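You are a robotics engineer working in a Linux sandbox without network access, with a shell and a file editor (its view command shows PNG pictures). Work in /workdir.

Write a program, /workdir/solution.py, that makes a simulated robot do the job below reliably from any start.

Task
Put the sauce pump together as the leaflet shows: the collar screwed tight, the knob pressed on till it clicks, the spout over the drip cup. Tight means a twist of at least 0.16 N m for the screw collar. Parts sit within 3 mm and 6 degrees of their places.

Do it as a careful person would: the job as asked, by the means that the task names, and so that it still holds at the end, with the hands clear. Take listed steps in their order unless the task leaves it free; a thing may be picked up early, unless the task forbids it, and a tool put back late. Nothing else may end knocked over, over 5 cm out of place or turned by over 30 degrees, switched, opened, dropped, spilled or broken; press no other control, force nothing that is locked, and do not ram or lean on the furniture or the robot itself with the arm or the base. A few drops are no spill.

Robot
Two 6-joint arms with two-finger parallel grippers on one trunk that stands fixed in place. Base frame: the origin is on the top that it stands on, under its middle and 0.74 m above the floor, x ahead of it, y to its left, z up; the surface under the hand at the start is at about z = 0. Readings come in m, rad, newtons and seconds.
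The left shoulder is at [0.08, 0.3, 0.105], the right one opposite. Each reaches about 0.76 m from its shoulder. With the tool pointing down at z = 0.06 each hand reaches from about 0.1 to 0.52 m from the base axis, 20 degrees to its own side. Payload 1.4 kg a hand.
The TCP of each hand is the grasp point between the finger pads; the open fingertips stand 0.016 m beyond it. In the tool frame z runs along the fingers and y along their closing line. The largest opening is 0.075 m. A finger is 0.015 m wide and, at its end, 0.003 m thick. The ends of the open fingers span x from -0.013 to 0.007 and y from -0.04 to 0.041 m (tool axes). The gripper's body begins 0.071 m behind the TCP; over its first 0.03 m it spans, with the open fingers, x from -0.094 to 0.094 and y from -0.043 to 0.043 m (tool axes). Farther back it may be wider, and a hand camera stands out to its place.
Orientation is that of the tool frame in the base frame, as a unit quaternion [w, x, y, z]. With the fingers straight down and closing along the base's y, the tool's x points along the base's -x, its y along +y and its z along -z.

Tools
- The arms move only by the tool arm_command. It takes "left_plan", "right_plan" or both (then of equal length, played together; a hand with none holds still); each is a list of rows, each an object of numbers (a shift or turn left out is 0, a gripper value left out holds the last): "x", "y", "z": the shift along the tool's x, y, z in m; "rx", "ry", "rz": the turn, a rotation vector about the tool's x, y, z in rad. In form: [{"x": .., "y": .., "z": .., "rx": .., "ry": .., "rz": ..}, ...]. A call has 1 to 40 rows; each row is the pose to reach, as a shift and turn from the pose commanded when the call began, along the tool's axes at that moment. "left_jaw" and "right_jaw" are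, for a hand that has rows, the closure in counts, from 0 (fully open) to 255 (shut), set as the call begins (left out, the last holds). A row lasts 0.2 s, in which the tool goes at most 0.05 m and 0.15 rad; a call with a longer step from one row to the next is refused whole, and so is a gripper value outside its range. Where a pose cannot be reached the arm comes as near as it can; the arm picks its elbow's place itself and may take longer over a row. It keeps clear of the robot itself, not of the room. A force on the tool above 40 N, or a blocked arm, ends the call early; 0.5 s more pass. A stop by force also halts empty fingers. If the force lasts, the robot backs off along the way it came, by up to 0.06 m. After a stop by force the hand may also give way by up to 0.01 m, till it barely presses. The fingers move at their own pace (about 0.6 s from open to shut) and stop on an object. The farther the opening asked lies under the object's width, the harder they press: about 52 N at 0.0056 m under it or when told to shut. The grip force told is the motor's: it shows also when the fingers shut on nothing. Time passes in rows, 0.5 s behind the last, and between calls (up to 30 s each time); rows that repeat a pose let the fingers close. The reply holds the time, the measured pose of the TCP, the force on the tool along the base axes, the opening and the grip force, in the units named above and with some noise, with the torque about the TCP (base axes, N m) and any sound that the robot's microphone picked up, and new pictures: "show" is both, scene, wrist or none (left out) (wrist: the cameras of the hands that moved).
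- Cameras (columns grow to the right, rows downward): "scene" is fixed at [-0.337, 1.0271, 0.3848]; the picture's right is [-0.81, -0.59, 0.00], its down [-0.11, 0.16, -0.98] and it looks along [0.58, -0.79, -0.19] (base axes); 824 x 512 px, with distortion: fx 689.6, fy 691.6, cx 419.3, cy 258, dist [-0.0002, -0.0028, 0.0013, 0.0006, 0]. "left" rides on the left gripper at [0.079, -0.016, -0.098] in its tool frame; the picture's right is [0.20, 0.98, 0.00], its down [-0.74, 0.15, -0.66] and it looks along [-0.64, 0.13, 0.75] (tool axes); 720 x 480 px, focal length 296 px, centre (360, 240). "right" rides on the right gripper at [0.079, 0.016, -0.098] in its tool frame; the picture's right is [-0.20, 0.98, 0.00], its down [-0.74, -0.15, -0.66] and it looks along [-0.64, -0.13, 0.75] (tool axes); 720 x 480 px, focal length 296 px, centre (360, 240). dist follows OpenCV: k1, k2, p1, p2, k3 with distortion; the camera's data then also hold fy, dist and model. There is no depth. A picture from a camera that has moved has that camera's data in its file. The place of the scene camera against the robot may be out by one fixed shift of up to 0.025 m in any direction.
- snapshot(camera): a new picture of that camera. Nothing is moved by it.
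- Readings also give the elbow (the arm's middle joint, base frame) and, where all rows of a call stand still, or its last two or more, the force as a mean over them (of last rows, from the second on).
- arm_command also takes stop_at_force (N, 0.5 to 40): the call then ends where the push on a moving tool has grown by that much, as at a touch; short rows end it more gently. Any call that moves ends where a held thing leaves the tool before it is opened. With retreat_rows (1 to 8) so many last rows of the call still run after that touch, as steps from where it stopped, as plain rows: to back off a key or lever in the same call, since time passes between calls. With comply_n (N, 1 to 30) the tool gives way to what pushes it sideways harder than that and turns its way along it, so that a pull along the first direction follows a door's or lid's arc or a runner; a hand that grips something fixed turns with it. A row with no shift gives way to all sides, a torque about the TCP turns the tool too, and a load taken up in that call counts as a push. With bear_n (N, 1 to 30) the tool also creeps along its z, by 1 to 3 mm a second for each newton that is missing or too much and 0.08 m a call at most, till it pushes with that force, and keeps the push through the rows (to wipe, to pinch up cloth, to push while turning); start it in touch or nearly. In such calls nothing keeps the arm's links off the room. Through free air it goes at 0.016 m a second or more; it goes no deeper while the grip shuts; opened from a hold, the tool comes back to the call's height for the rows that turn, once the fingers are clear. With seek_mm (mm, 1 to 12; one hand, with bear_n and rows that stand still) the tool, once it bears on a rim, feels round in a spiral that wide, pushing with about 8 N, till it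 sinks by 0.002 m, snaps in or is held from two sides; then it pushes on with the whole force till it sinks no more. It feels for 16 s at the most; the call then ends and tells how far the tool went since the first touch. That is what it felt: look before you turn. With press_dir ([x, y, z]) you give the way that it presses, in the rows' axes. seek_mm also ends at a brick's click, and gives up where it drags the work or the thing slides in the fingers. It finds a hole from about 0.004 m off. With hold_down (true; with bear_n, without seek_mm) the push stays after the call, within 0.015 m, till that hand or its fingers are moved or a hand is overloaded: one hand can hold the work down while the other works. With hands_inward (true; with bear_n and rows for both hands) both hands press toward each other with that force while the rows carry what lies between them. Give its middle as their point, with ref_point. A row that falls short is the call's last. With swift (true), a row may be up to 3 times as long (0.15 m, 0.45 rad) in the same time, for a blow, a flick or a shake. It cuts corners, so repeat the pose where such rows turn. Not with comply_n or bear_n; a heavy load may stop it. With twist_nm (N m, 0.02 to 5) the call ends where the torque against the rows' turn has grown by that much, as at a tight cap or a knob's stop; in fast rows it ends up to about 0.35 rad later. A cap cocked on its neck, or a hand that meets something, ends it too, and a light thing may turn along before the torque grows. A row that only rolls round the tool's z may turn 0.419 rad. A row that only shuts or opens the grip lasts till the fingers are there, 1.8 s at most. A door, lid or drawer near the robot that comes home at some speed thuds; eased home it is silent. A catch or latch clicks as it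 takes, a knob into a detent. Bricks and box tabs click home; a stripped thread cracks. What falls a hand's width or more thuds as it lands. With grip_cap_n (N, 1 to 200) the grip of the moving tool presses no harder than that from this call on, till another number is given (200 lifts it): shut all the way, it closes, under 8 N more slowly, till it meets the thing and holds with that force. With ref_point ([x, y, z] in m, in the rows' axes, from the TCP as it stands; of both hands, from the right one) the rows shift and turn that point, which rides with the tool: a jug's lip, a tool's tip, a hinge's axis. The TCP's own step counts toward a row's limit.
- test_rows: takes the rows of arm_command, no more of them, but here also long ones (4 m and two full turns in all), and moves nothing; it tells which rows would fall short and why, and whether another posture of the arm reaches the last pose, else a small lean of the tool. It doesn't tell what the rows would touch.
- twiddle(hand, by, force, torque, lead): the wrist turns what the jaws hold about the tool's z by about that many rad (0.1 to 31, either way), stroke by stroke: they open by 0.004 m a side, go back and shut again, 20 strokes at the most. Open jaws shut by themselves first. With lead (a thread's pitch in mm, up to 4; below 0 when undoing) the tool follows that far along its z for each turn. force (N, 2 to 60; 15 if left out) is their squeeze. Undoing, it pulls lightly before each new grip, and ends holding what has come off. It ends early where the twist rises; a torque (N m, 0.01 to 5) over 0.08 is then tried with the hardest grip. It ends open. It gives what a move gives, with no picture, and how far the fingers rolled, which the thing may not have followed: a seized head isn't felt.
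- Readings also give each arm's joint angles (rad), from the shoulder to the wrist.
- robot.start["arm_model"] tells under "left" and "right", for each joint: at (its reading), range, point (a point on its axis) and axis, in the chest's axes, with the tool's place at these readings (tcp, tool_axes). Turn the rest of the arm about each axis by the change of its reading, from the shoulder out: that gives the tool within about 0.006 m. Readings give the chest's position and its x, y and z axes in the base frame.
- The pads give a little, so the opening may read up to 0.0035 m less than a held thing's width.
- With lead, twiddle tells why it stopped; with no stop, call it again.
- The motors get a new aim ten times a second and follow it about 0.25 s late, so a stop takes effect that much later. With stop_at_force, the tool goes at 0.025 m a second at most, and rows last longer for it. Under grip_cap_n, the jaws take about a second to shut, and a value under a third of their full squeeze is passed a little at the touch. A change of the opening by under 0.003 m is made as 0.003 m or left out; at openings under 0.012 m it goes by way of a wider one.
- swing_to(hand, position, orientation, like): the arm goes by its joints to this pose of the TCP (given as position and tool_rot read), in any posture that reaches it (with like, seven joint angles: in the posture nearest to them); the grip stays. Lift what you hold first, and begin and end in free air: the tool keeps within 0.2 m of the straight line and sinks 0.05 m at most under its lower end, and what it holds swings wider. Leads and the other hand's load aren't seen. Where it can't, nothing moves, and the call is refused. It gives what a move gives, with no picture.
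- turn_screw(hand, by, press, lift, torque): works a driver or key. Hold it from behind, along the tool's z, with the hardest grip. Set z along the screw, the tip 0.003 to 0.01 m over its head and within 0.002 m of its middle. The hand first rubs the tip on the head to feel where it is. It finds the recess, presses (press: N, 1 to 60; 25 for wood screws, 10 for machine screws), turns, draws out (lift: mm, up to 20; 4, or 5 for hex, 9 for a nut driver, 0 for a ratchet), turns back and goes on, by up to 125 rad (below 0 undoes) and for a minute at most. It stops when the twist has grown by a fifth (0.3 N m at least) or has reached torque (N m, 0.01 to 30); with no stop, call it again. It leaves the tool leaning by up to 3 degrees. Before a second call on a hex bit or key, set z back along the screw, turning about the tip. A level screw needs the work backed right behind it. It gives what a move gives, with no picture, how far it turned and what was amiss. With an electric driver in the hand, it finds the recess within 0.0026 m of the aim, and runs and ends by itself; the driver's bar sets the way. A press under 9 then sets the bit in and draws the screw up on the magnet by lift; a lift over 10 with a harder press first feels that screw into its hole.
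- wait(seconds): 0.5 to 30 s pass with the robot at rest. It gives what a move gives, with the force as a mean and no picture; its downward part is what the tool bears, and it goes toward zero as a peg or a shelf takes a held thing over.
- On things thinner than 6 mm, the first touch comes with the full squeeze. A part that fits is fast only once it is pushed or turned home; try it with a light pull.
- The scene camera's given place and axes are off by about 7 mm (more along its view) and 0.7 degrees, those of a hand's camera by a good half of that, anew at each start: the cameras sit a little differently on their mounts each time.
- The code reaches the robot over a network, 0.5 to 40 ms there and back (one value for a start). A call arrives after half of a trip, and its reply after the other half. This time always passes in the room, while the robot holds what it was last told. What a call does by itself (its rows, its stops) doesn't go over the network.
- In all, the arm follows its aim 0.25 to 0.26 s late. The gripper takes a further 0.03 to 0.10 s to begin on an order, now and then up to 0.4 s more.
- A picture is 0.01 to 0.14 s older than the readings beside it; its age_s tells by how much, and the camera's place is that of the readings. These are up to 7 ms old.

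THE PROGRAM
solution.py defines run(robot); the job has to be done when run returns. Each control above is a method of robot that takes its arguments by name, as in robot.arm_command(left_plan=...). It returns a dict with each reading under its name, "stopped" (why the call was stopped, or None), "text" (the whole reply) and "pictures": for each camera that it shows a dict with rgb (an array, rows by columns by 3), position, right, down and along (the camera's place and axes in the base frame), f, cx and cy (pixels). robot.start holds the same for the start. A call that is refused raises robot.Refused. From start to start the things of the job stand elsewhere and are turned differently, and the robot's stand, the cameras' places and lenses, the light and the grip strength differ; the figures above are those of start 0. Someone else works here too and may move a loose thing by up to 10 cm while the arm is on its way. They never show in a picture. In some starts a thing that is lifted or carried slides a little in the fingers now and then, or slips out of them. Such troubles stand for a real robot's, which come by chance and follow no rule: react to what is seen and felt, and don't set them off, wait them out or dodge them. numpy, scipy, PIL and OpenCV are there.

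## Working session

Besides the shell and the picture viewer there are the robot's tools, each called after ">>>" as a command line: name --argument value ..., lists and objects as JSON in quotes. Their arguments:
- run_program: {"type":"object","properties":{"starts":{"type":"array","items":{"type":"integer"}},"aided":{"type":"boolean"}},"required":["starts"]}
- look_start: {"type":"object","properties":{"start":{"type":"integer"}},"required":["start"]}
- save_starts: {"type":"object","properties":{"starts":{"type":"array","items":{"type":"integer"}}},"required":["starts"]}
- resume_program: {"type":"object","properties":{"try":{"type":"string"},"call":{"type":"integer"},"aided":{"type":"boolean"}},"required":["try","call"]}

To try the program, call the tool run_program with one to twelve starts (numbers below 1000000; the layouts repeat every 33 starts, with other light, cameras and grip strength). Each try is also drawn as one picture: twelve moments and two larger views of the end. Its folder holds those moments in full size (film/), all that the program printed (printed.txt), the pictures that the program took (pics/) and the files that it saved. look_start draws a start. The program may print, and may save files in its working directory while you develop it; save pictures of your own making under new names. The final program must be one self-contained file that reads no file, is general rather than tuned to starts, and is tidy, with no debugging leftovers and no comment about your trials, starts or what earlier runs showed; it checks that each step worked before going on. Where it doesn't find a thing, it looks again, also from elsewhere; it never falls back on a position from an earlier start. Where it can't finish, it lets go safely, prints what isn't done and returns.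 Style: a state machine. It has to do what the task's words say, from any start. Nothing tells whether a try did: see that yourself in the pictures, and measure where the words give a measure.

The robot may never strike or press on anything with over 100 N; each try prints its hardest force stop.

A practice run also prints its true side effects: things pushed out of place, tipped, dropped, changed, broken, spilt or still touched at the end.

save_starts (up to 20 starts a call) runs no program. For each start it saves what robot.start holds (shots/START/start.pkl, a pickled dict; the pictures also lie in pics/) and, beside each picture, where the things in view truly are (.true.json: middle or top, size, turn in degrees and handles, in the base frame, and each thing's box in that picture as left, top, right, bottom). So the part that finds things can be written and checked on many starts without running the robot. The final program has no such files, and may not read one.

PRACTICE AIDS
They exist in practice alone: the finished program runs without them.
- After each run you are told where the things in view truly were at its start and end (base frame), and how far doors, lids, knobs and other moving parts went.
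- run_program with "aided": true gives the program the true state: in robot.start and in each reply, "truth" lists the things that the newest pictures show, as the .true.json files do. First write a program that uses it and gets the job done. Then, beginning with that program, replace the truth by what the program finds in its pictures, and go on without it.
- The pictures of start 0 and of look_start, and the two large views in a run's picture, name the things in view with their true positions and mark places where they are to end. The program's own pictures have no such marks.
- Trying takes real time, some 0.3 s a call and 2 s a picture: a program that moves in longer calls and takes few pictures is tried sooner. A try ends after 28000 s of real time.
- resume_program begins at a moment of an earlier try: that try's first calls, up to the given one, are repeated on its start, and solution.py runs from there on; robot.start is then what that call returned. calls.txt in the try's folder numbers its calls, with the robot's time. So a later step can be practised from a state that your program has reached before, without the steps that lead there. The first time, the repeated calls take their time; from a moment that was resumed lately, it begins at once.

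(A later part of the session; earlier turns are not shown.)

View /tmp/v/m0.jpg

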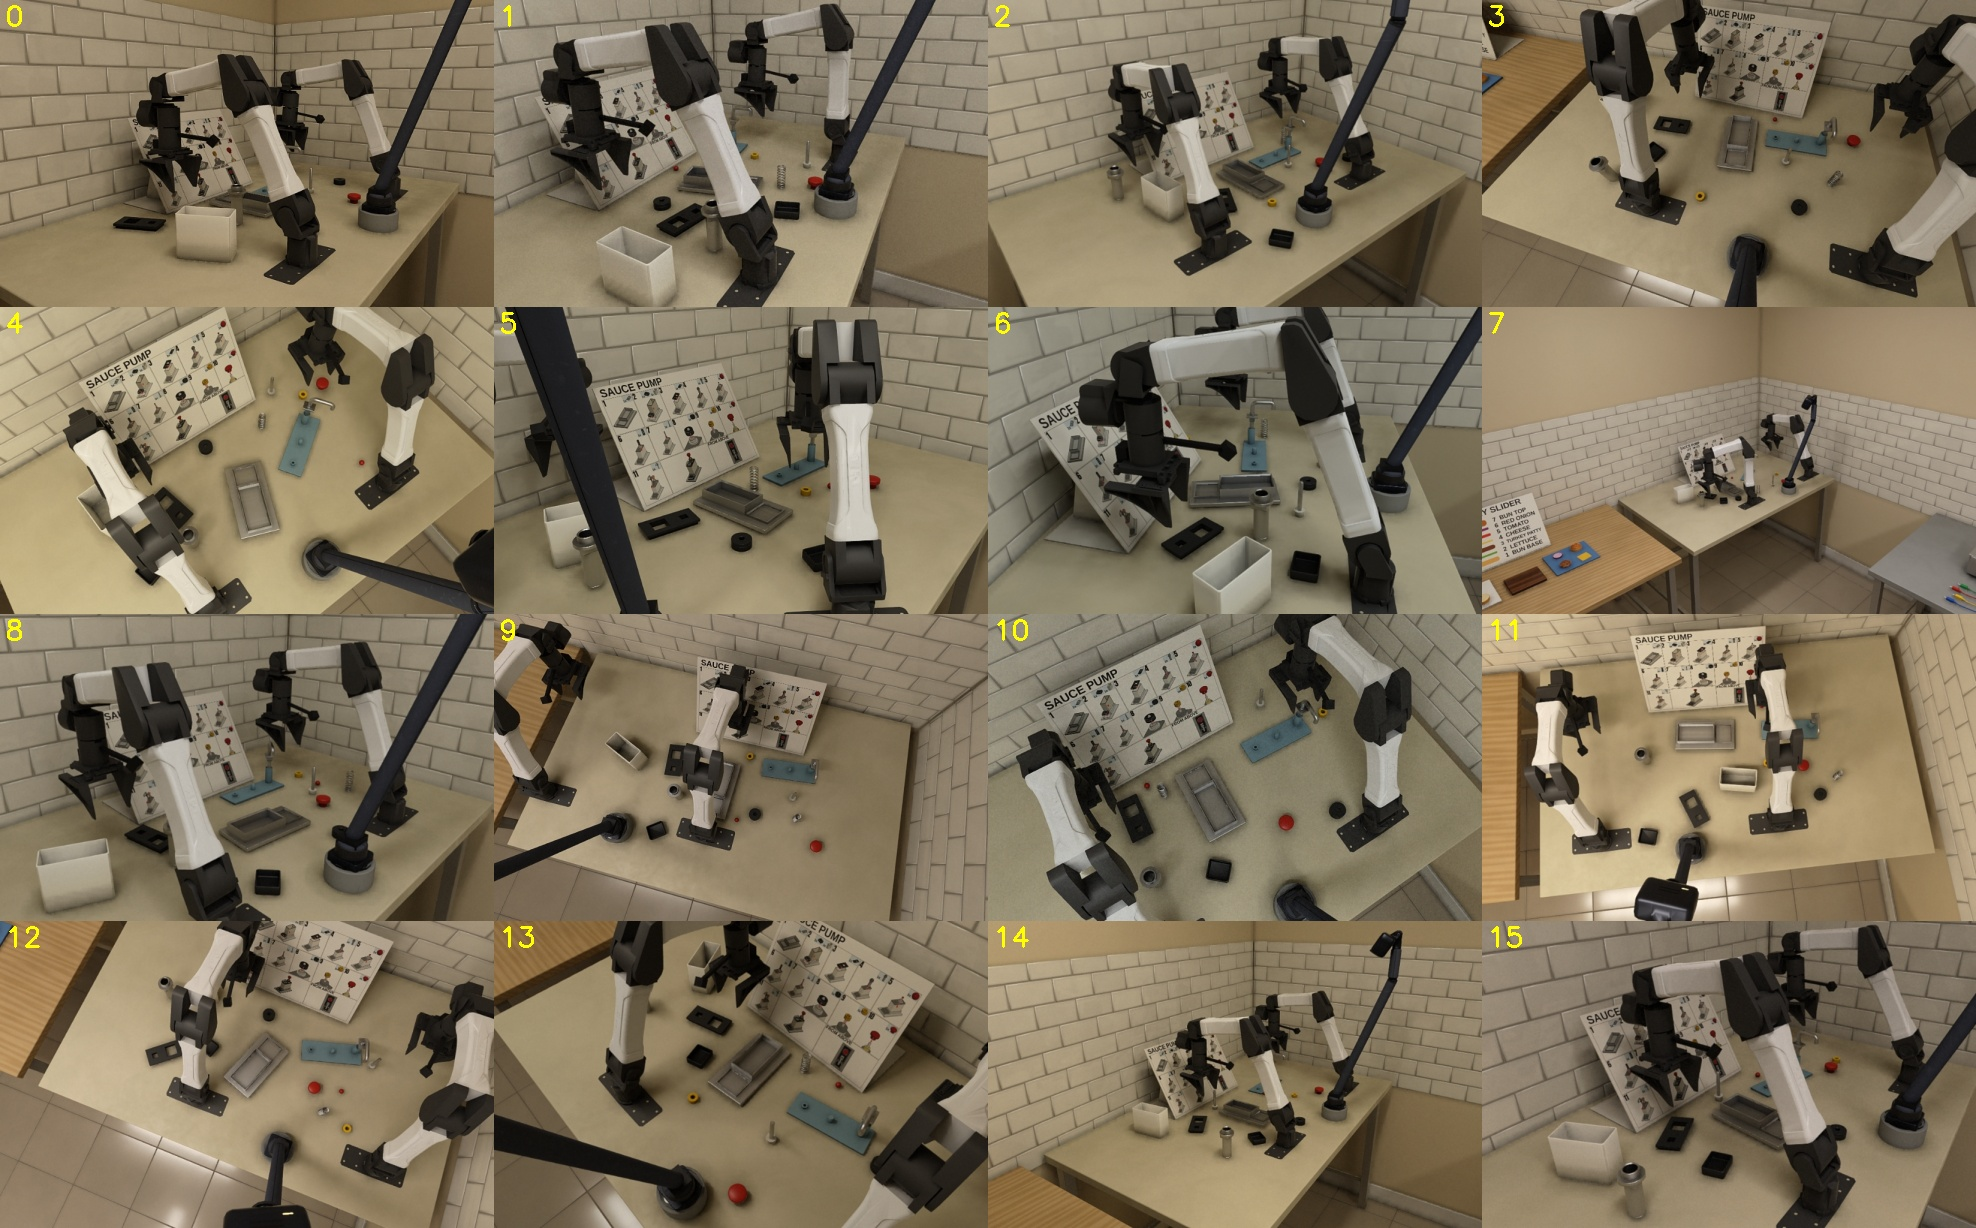

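View /tmp/v/m1.jpg

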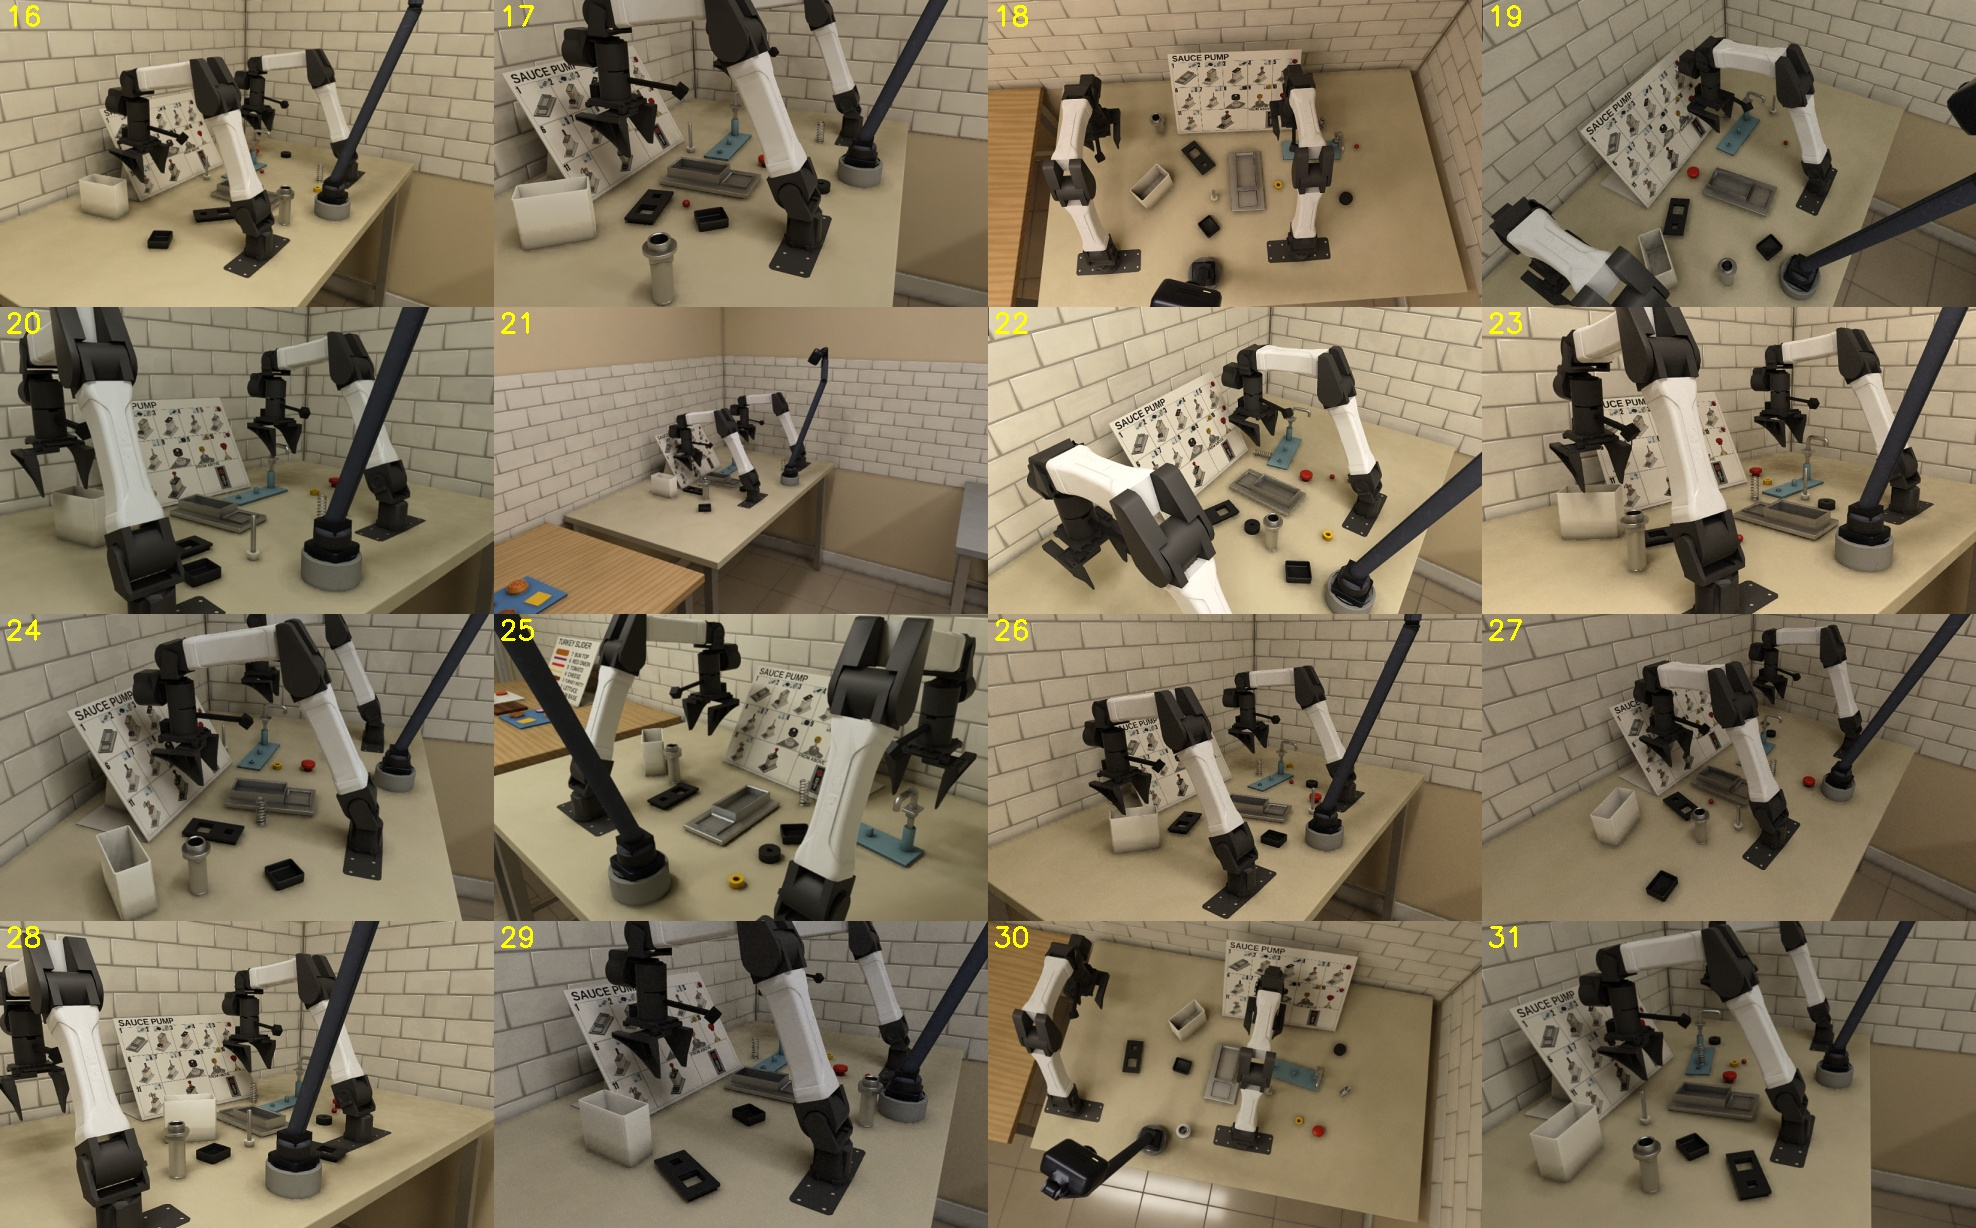

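```bash
cd /workdir; cat > /tmp/lay.py <<'E'
import cv2,numpy as np,json,pickle
S=330
def P(x,y): return (int(250-y*S),int(290-x*S))
ims=[]
for s in range(32):
    t=json.load(open(f'shots/{s}/pics/000_scene.true.json'))
    st=pickle.load(open(f'shots/{s}/start.pkl','rb'))
    im=np.full((330,500,3),255,np.uint8)
    for y in (.3,-.3):
        cv2.circle(im,P(.06,y),10,(0,0,0),-1)
        cv2.circle(im,P(.06,y),int(.55*S),(200,200,200),1)
    cv2.circle(im,P(0,0),12,(90,90,90),-1)
    for th in t['things']:
        c=th['centre'];sz=th['size'];a=np.radians(th['yaw'])
        R=np.array([[np.cos(a),-np.sin(a)],[np.sin(a),np.cos(a)]])
        pts=[np.array(c[:2])+R@np.array([i*sz[0]/2,j*sz[1]/2]) for i,j in((-1,-1),(1,-1),(1,1),(-1,1))]
        col={'pump base':(255,0,0),'leaflet':(160,160,160)}.get(th['name'],(0,0,200))
        cv2.polylines(im,[np.array([P(*p) for p in pts])],True,col,1)
        q=np.array(c[:2])+R@np.array([0,sz[1]/2]); cv2.line(im,P(*c[:2]),P(*q),col,1)
        cv2.putText(im,th['name'].split()[-1][:4],P(*c[:2]),0,0.38,(0,100,0),1)
    cv2.putText(im,str(s),(5,25),0,0.9,(0,0,0),2)
    cv2.rectangle(im,(0,0),(499,329),(0,0,0),1)
    ims.append(im)
for k in range(2):
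    cv2.imwrite(f'/tmp/v/l{k}.png',np.vstack([np.hstack(ims[k*16+r*4:k*16+r*4+4]) for r in range(4)]))
E
python3 /tmp/lay.py
```

```text
(no output)
```

View /tmp/v/l0.png

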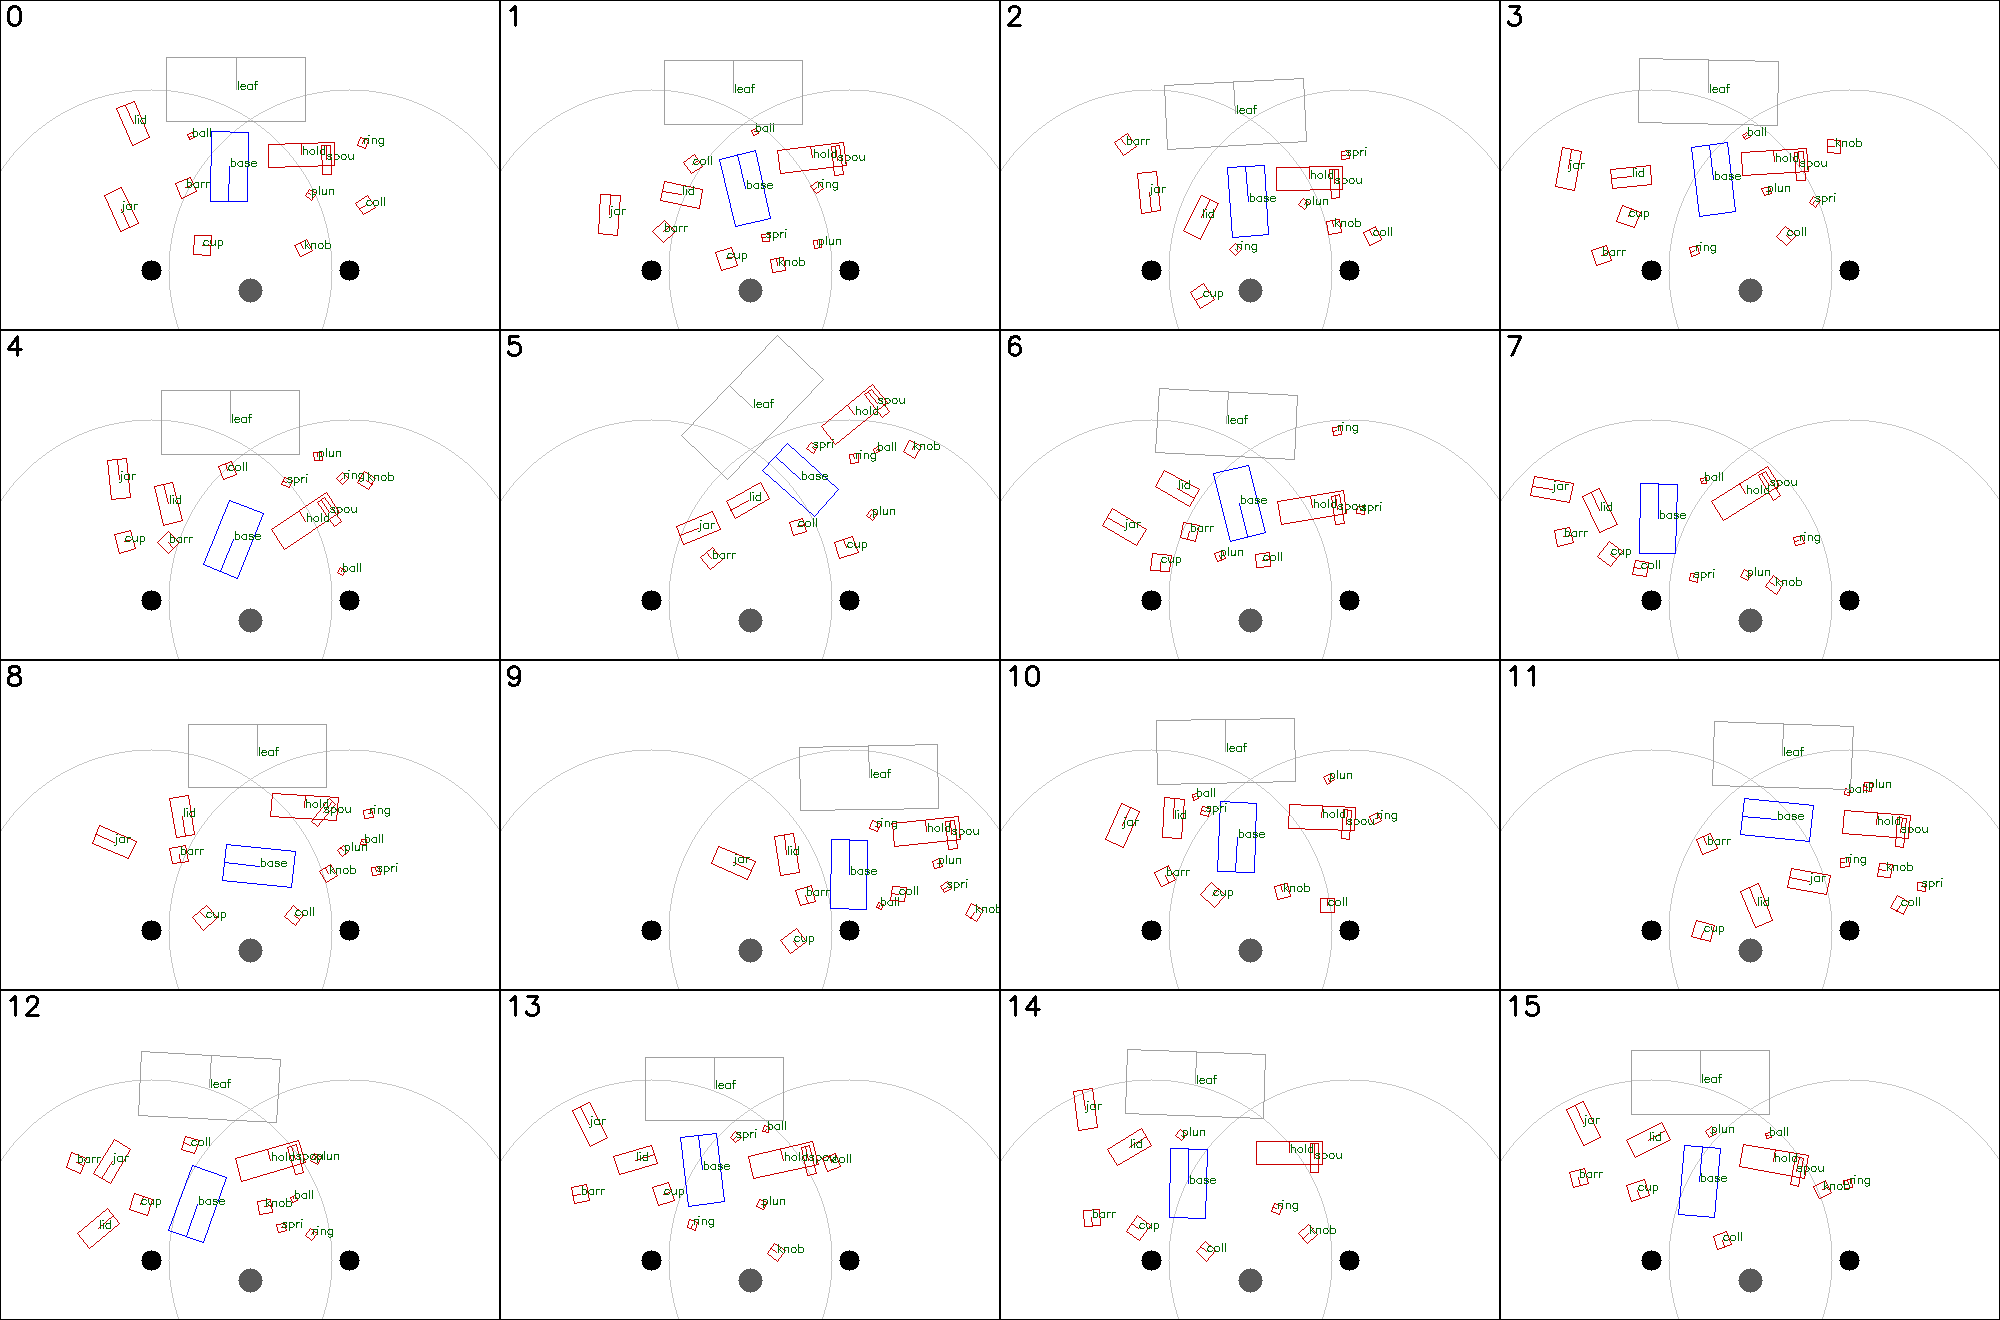

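View /tmp/v/l1.png

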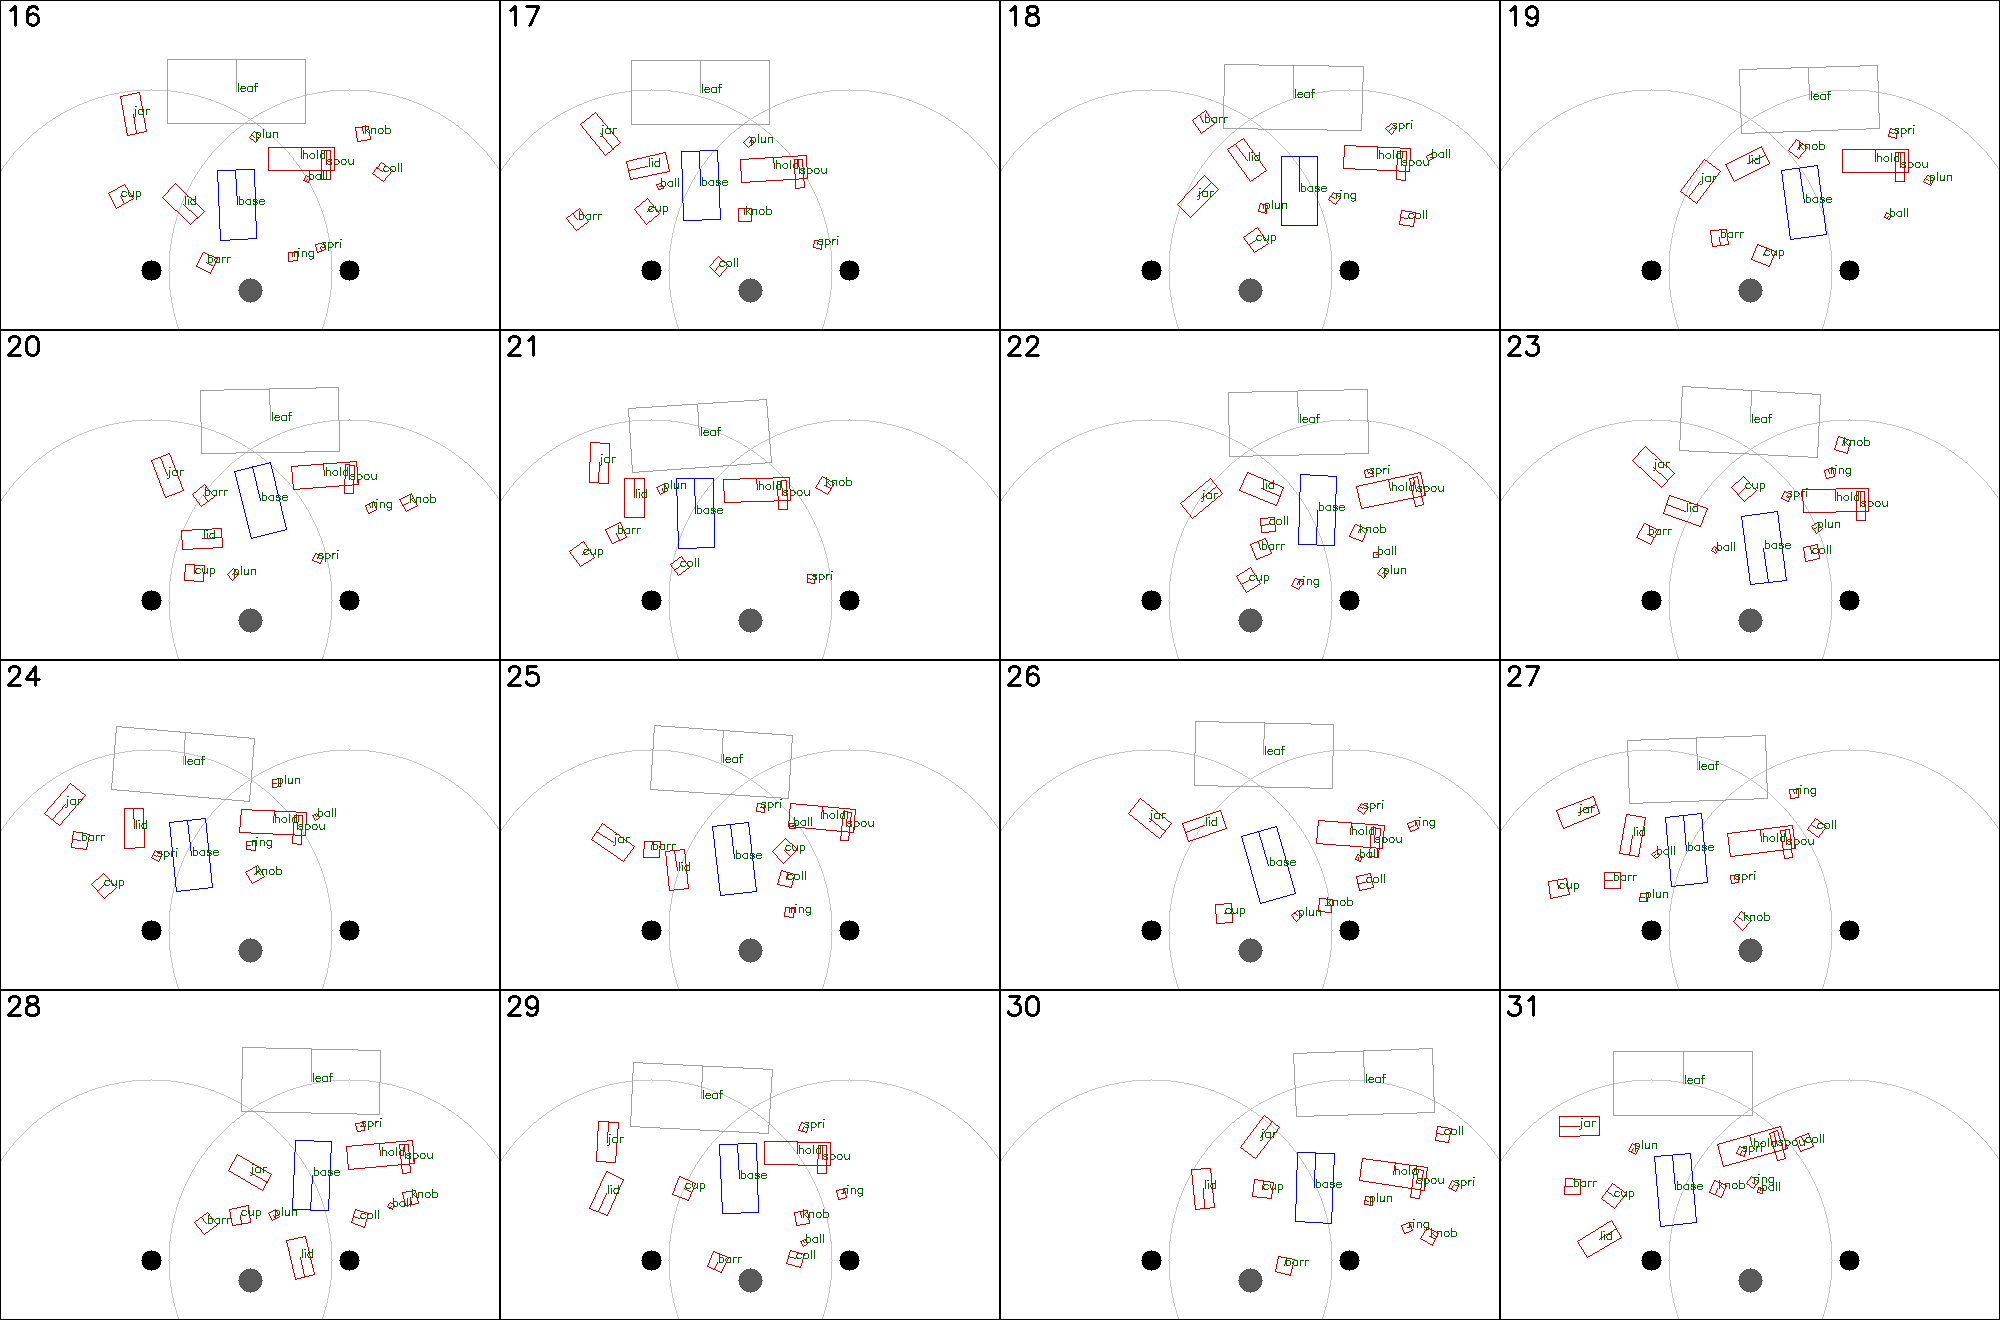

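```bash
mkdir -p /workdir/dev; cd /workdir; cat > dev/kin0.py <<'E'
import numpy as np, pickle
from scipy.spatial.transform import Rotation as Rot
np.set_printoptions(precision=4,suppress=True)
for s in (0,1,5,7):
    st=pickle.load(open(f'shots/{s}/start.pkl','rb'))
    for side in ('left','right'):
        m=st['arm_model'][side]
        at=np.array(m['at']);P=np.array(m['point']);A=np.array(m['axis'])
        # bring to the zero posture
        R=np.eye(3);t=np.zeros(3);Ps=[];As=[]
        q0=np.array([0,0,0,np.pi/2,0,np.pi/2,0])
        for i in range(7):
            Ps.append(R@P[i]+t);As.append(R@A[i])
            if i==2: continue
            r=Rot.from_rotvec(A[i]*(q0[i]-at[i])).as_matrix()
            t=t+R@(P[i]-r@P[i]);R=R@r
        print(s,side);print(np.hstack([Ps,As]));print(R@m['tcp']+t, (R@np.array(m['tool_axes']).T).T.ravel())
    if s==1: break
E
python3 dev/kin0.py
cat > solution.py <<'E'
import numpy as np, time, os
from scipy.spatial.transform import Rotation as Rot
def q2R(q): return Rot.from_quat([q[1],q[2],q[3],q[0]]).as_matrix()
def run(robot):
    st=robot.start
    print(os.getcwd(), dir(robot), os.cpu_count())
    def go(side,p,R):
        nonlocal st
        p0=np.array(st[side+'_position']);R0=q2R(st[side+'_tool_rot'])
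        d=R0.T@(np.array(p)-p0);w=Rot.from_matrix(R0.T@R).as_rotvec()
        n=int(max(np.linalg.norm(d)/0.04,np.linalg.norm(w)/0.12))+1
        rows=[dict(zip(('x','y','z','rx','ry','rz'),map(float,np.r_[d,w]*(k+1)/n))) for k in range(n)]
        t=time.time()
        st=robot.arm_command(**{side+'_plan':rows+[rows[-1]]*2})
        print(time.time()-t, p, st['text'])
    D=np.diag([-1.,1,-1])
    def O(pitch,yaw): return Rot.from_euler('ZY',[yaw,-pitch],degrees=True).as_matrix()@D
    go('left',[0.36,0.29,0.26],O(0,0))
    for y in (0.16,0.04,-0.08):
        for z,x in ((0.24,0.50),(0.16,0.45)):
            go('left',[x,y,z+0.03],O(45,-15))
            t=time.time()
            r=robot.snapshot(camera='left')
            print(time.time()-t, list(r.keys()), r['text'])
E
```

```text
0 left
[[ 0.06    0.3    -0.0409  0.      0.     -1.    ]
 [ 0.08    0.3     0.      0.      1.      0.    ]
 [ 0.08    0.3     0.      0.      0.      0.    ]
 [ 0.08    0.3     0.264   0.      1.     -0.    ]
 [ 0.325   0.2999  0.324   0.      1.      0.    ]
 [ 0.399   0.3     0.3635 -0.0001  0.      1.    ]
 [ 0.4343  0.2999  0.324  -1.      0.     -0.    ]]
[0.5653 0.3    0.28  ] [ 0.     -0.     -1.      0.0001  1.     -0.0001  1.     -0.      0.    ]
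0 right
[[ 0.06   -0.3    -0.0409  0.      0.      1.    ]
 [ 0.08   -0.3     0.     -0.      1.      0.    ]
 [ 0.08   -0.3     0.      0.      0.      0.    ]
 [ 0.0799 -0.3     0.2641 -0.      1.      0.    ]
 [ 0.325  -0.3     0.324  -0.      1.      0.    ]
 [ 0.399  -0.3     0.3635 -0.0001 -0.     -1.    ]
 [ 0.4343 -0.3     0.3241  1.      0.     -0.0001]]
[ 0.5652 -0.3     0.28  ] [-0.0001 -0.     -1.     -0.0001  1.      0.      1.      0.     -0.0001]
1 left
[[ 0.06    0.3    -0.0409  0.      0.     -1.    ]
 [ 0.08    0.3     0.     -0.      1.      0.    ]
 [ 0.08    0.3     0.      0.      0.      0.    ]
 [ 0.08    0.3     0.2641 -0.      1.      0.    ]
 [ 0.325   0.3     0.324  -0.      1.      0.    ]
 [ 0.399   0.3     0.3634  0.0001  0.      1.    ]
 [ 0.4343  0.3     0.324  -1.0001 -0.      0.0002]]
[0.5653 0.3    0.2799] [-0.0001  0.     -1.     -0.0001  1.     -0.      1.0001  0.     -0.0002]
1 right
[[ 0.06   -0.3    -0.0409  0.      0.      1.    ]
 [ 0.08   -0.3    -0.      0.0001  1.      0.    ]
 [ 0.08   -0.3    -0.      0.      0.      0.    ]
 [ 0.08   -0.3     0.2641  0.0001  1.      0.    ]
 [ 0.325  -0.3     0.324   0.0001  1.      0.    ]
 [ 0.3989 -0.3     0.3635  0.0001 -0.     -1.    ]
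 [ 0.4343 -0.3     0.324   1.     -0.0001  0.0002]]
[ 0.5652 -0.3     0.28  ] [ 0.0001  0.     -1.      0.0001  1.      0.0001  1.     -0.0001  0.0002]
```

>>> run_program --starts '[0]' --aided true

```text
start 0: the program ran to its end; ended at 11 s after 13 calls; force stops 0; side effects: none; picture: runs/004_start0/film.png
truly, at the start (base frame, m): pump base middle [0.373, 0.062, 0.019], turned 89.0 degrees; sauce jar middle [0.244, 0.39, 0.05], turned 114.0 degrees; drip cup middle [0.136, 0.144, 0.01], turned 177.0 degrees; pump lid middle [0.505, 0.354, 0.007], turned -67.0 degrees; pump barrel middle [0.31, 0.194, 0.052], turned -157.0 degrees; valve ball middle [0.466, 0.178, 0.008], turned 24.0 degrees; pump plunger middle [0.289, -0.184, 0.043], turned -37.0 degrees; portion ring middle [0.445, -0.342, 0.007], turned -112.0 degrees; pump spout middle [0.394, -0.232, 0.077], turned -88.0 degrees; screw collar middle [0.257, -0.35, 0.009], turned 33.0 degrees; pump knob middle [0.127, -0.161, 0.014], turned -63.0 degrees; drying holder middle [0.41, -0.156, 0.029], turned -88.0 degrees; leaflet middle [0.607, 0.042, 0.133], turned -90.0 degrees
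truly, at the end (base frame, m): pump base middle [0.373, 0.062, 0.019], turned 89.0 degrees; sauce jar middle [0.244, 0.39, 0.05], turned 114.0 degrees; drip cup middle [0.136, 0.144, 0.01], turned 177.0 degrees; pump lid middle [0.505, 0.354, 0.007], turned -67.0 degrees; pump barrel middle [0.31, 0.194, 0.052], turned -157.0 degrees; pump spring middle [0.337, -0.064, 0.011], turned -95.0 degrees; pump plunger middle [0.289, -0.184, 0.043], turned -37.0 degrees; portion ring middle [0.445, -0.342, 0.007], turned -112.0 degrees; pump spout middle [0.394, -0.232, 0.077], turned -88.0 degrees; screw collar middle [0.257, -0.35, 0.009], turned 33.0 degrees; pump knob middle [0.127, -0.161, 0.014], turned -63.0 degrees; drying holder middle [0.41, -0.156, 0.029], turned -88.0 degrees; leaflet middle [0.607, 0.042, 0.133], turned -90.0 degrees
right_mean force: [-0.04, -0.11, -0.17]
right_ft_torque: [-0.03, -0.04, 0.02]
right_opening: 0.0749
right_grasp_force: 0.1
right_joint angles: [0.003, 0.435, 0.0, 1.271, 1.429, 1.562, 0.012]
right_elbow: [0.191, -0.2992, 0.345]
left joints allow a turn about the tool's z of: [2.443, -1.745]
chest position: [-0.0, 0.0001, 0.1049]
chest axes: [[1.0, 0.0, 0.0], [0.0, 1.0, 0.0], [0.0, 0.0, 1.0]]
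0.5323891639709473 ['stopped', 'text', 'taken', 'truth', 'pictures'] taken
0.9326329231262207 [0.5, -0.08, 0.27] clock: 9.3
left_position: [0.4833, -0.0369, 0.2475]
left_tool_rot: [0.393, 0.114, 0.91, -0.062]
left_wrist_force: [-2.6, 1.7, -1.0]
left_ft_torque: [-0.02, 0.0, -0.08]
left_opening: 0.0749
left_grasp_force: 0.0
left_joint angles: [0.747, 0.801, 0.0, 0.333, 1.244, 1.906, 0.363]
left_elbow: [0.2141, 0.158, 0.2889]
left hand out of reach, approached as far as the arm can: row 3 (row 3: the arm can't take that pose from this posture; short by 0.021 m and 0.0 rad)
right_position: [0.3997, -0.2968, 0.1309]
right_tool_rot: [0.004, 0.004, 1.0, 0.004]
right_wrist_force: [0.6, 0.1, 0.5]
right_ft_torque: [0.01, 0.02, 0.01]
right_opening: 0.0749
right_grasp_force: 0.0
right_joint angles: [0.003, 0.435, 0.0, 1.271, 1.429, 1.562, 0.012]
right_elbow: [0.1909, -0.2999, 0.3453]
left joints allow a turn about the tool's z of: [0.175, -0.175]
chest position: [-0.0, 0.0001, 0.1049]
chest axes: [[1.0, 0.0, 0.0], [0.0, 1.0, 0.0], [0.0, 0.0, 1.0]]
0.508134126663208 ['stopped', 'text', 'taken', 'truth', 'pictures'] taken
0.946070671081543 [0.45, -0.08, 0.19] clock: 10.7
left_position: [0.4446, -0.0737, 0.1802]
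left_tool_rot: [0.362, 0.129, 0.922, -0.038]
left_wrist_force: [3.8, -4.4, 1.6]
left_mean force: [3.02, -3.56, 1.51]
left_ft_torque: [0.04, 0.07, -0.05]
left_opening: 0.0749
left_grasp_force: 0.0
left_joint angles: [0.86, 0.677, 0.0, 0.808, 1.009, 1.976, 0.447]
left_elbow: [0.181, 0.1591, 0.3109]
right_position: [0.3997, -0.2968, 0.1309]
right_tool_rot: [0.004, 0.004, 1.0, 0.004]
right_wrist_force: [-0.3, -0.3, -0.5]
right_mean force: [0.14, 0.21, 0.01]
right_ft_torque: [0.03, -0.01, 0.02]
right_opening: 0.0749
right_grasp_force: 0.0
right_joint angles: [0.003, 0.435, 0.0, 1.271, 1.429, 1.562, 0.012]
right_elbow: [0.1909, -0.299, 0.3449]
left joints allow a turn about the tool's z of: [2.618, -1.571]
chest position: [-0.0, 0.0001, 0.1049]
chest axes: [[1.0, 0.0, 0.0], [0.0, 1.0, 0.0], [0.0, 0.0, 1.0]]
0.5306344032287598 ['stopped', 'text', 'taken', 'truth', 'pictures'] taken
```

```bash
cd /workdir; ls runs/004_start0 runs/004_start0/pics; cat runs/004_start0/calls.txt; head -5 runs/004_start0/printed.txt; python3 - <<'E'
import json,cv2,glob,numpy as np
for s in range(32):
    t=json.load(open(f'/workdir/shots/{s}/pics/000_scene.true.json'))
    print(s,[(th['name'],th['centre'][2],th['tilt']) for th in t['things'] if th['tilt']>2 or (th['name']=='pump spring' and th['centre'][2]!=0.031)], 'spring' if not any(th['name']=='pump spring' for th in t['things']) else '')
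fs=sorted(glob.glob('runs/004_start0/pics/*left.png'))[1:]
ims=[cv2.rotate(cv2.imread(f),cv2.ROTATE_180) for f in fs]
cv2.imwrite('/tmp/v/a.png',np.vstack([np.hstack(ims[i:i+2]) for i in (0,2,4)]))
E
```

```text
runs/004_start0:
calls.txt
film
film.png
pics
printed.txt
solution.py

runs/004_start0/pics:
000_left.json
000_left.png
000_right.json
000_right.png
000_scene.json
000_scene.png
003_left.json
003_left.png
005_left.json
005_left.png
008_left.json
008_left.png
010_left.json
010_left.png
012_left.json
012_left.png
014_left.json
014_left.png
1 0.9 s arm_command
2 3.2 s arm_command
3 3.3 s snapshot
4 4.8 s arm_command
5 4.8 s snapshot
6 6.5 s arm_command
7 6.5 s snapshot
8 8.0 s arm_command
9 8.0 s snapshot
10 9.3 s arm_command
11 9.3 s snapshot
12 10.7 s arm_command
13 10.7 s snapshot
/workdir/runs/004_start0 ['Refused', '__class__', '__delattr__', '__dict__', '__dir__', '__doc__', '__eq__', '__firstlineno__', '__format__', '__ge__', '__getattr__', '__getattribute__', '__getstate__', '__gt__', '__hash__', '__init__', '__init_subclass__', '__le__', '__lt__', '__module__', '__ne__', '__new__', '__reduce__', '__reduce_ex__', '__repr__', '__setattr__', '__sizeof__', '__static_attributes__', '__str__', '__subclasshook__', '__weakref__', '_answer', '_n', 'start'] 2
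0.6854209899902344 [0.36, 0.29, 0.26] clock: 0.9
left_position: [0.3891, 0.295, 0.1574]
left_tool_rot: [0.005, -0.003, 1.0, -0.005]
left_wrist_force: [-0.8, -0.1, -1.8]
0 [] spring
1 [] 
2 [] 
3 [] 
4 [] 
5 [] 
6 [] 
7 [] 
8 [] 
9 [] 
10 [] 
11 [('valve ball', 0.008, 11)] 
12 [] 
13 [] 
14 [] spring
15 [] spring
16 [] 
17 [] 
18 [] 
19 [] 
20 [] 
21 [] 
22 [('pump spring', 0.011, 90)] 
23 [] 
24 [] 
25 [('valve ball', 0.016, 33)] 
26 [] 
27 [] 
28 [] 
29 [] 
30 [] 
31 [('pump spring', 0.039, 0)] 
```

View /tmp/v/a.png

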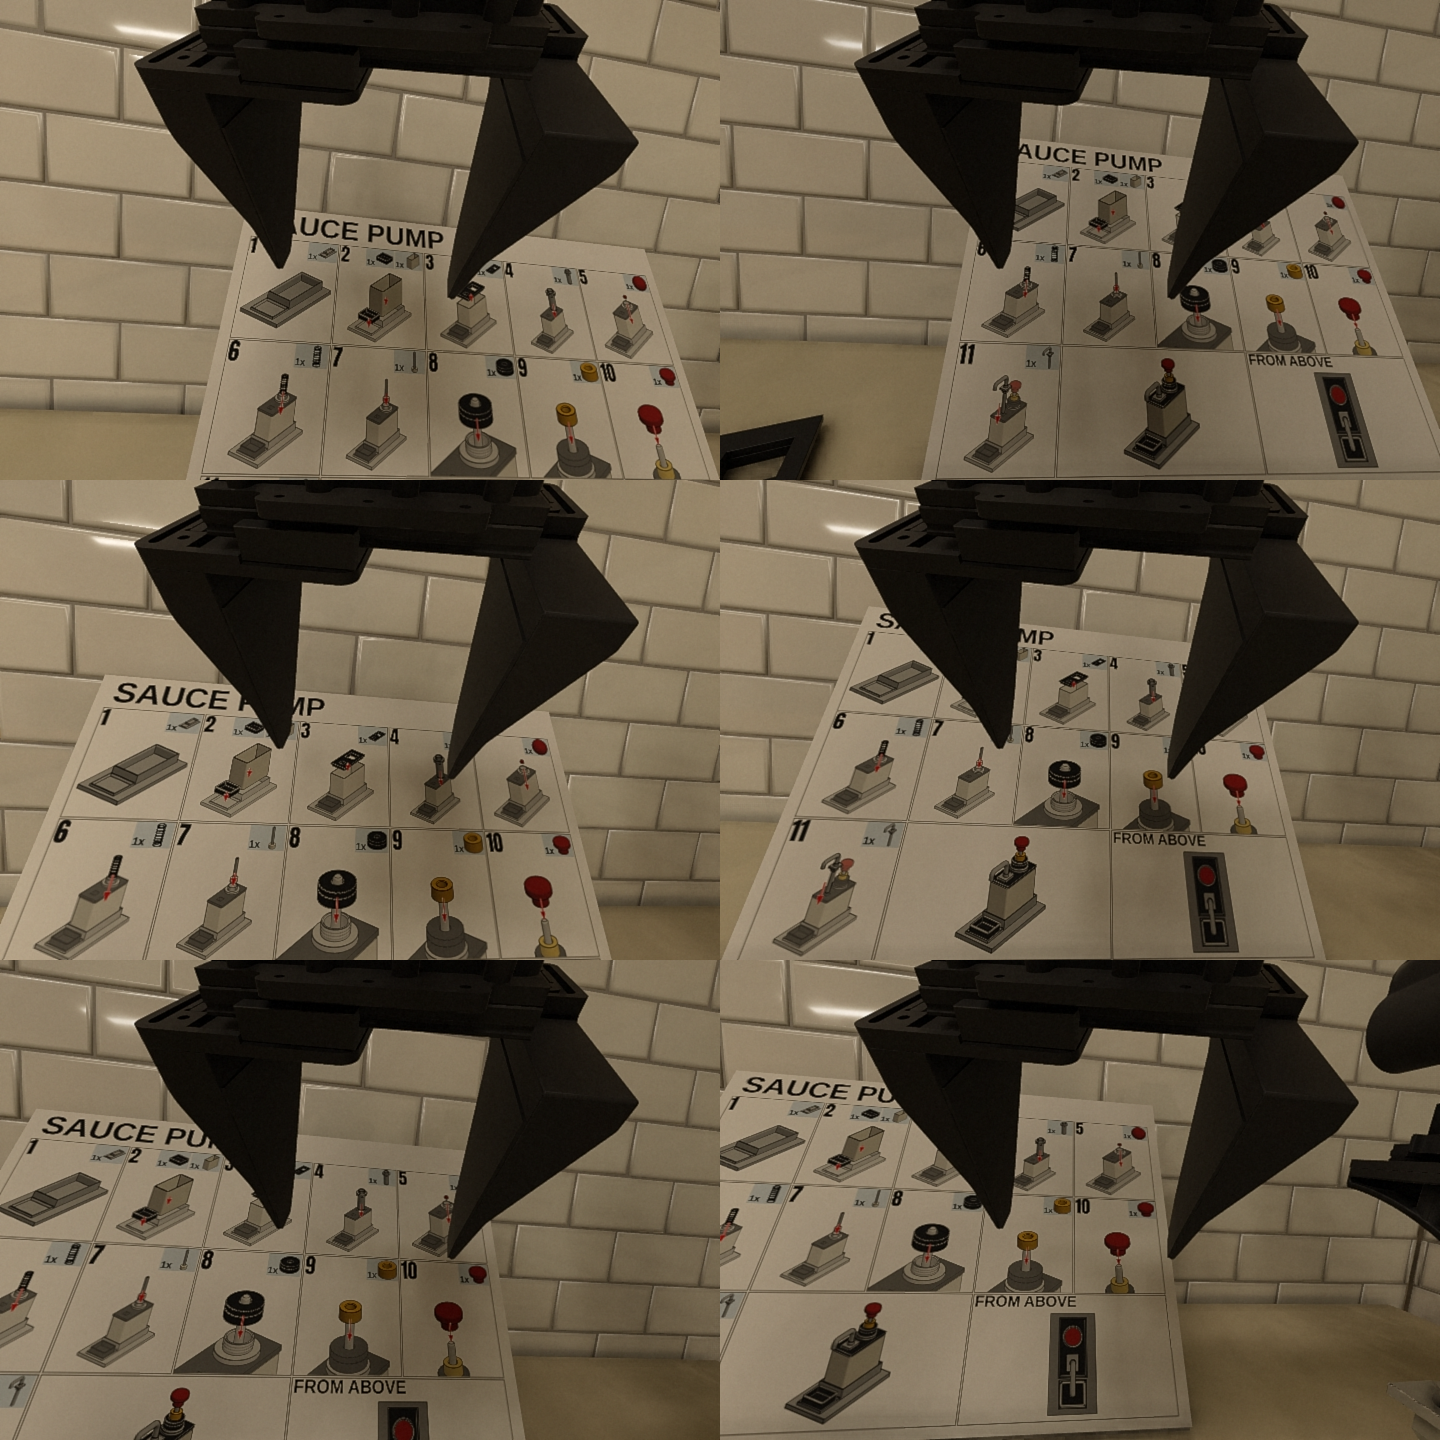

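```bash
cd /workdir; python3 - <<'E'
import cv2,glob,numpy as np
fs=sorted(glob.glob('runs/004_start0/pics/*left.png'))[1:]
ims=[cv2.rotate(cv2.imread(f),cv2.ROTATE_180) for f in fs]
def z(im,x0,y0,x1,y1,k): 
    return cv2.convertScaleAbs(cv2.resize(im[y0:y1,x0:x1],None,fx=k,fy=k,interpolation=cv2.INTER_CUBIC),alpha=1.5)
a=z(ims[2],30,220,600,480,3)
b=z(ims[3],30,320,600,480,3)
cv2.imwrite('/tmp/v/a.png',np.vstack([a,b]))
E
sed -n 1,30p runs/004_start0/printed.txt | cut -c1-200
```

```text
/workdir/runs/004_start0 ['Refused', '__class__', '__delattr__', '__dict__', '__dir__', '__doc__', '__eq__', '__firstlineno__', '__format__', '__ge__', '__getattr__', '__getattribute__', '__getstate__
0.6854209899902344 [0.36, 0.29, 0.26] clock: 0.9
left_position: [0.3891, 0.295, 0.1574]
left_tool_rot: [0.005, -0.003, 1.0, -0.005]
left_wrist_force: [-0.8, -0.1, -1.8]
left_ft_torque: [0.01, -0.02, -0.03]
left_opening: 0.0749
left_grasp_force: 0.0
left_joint angles: [0.009, 0.403, 0.0, 1.206, 1.522, 1.56, 0.014]
left_elbow: [0.1841, 0.2989, 0.3479]
left hand out of reach, approached as far as the arm can: row 2 (row 2: joint 4 at its end (1 is at the shoulder); short by 0.03 m and 0.0 rad)
right_position: [0.3997, -0.2967, 0.1309]
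right_tool_rot: [0.004, 0.004, 1.0, 0.004]
right_wrist_force: [0.6, -0.2, -0.7]
right_ft_torque: [0.01, 0.01, -0.01]
right_opening: 0.0749
right_grasp_force: 0.1
right_joint angles: [0.003, 0.435, 0.0, 1.271, 1.429, 1.562, 0.012]
right_elbow: [0.191, -0.2992, 0.345]
left joints allow a turn about the tool's z of: [2.094, -2.094]
chest position: [-0.0, 0.0001, 0.1049]
chest axes: [[1.0, 0.0, 0.0], [0.0, 1.0, 0.0], [0.0, 0.0, 1.0]]
1.858260154724121 [0.5, 0.16, 0.27] clock: 3.2
left_position: [0.4965, 0.1575, 0.2691]
left_tool_rot: [0.371, 0.119, 0.919, -0.054]
left_wrist_force: [3.0, -0.9, 1.9]
left_mean force: [2.92, -1.26, 2.14]
left_ft_torque: [0.0, 0.06, -0.01]
left_opening: 0.0749
left_grasp_force: 0.1
```

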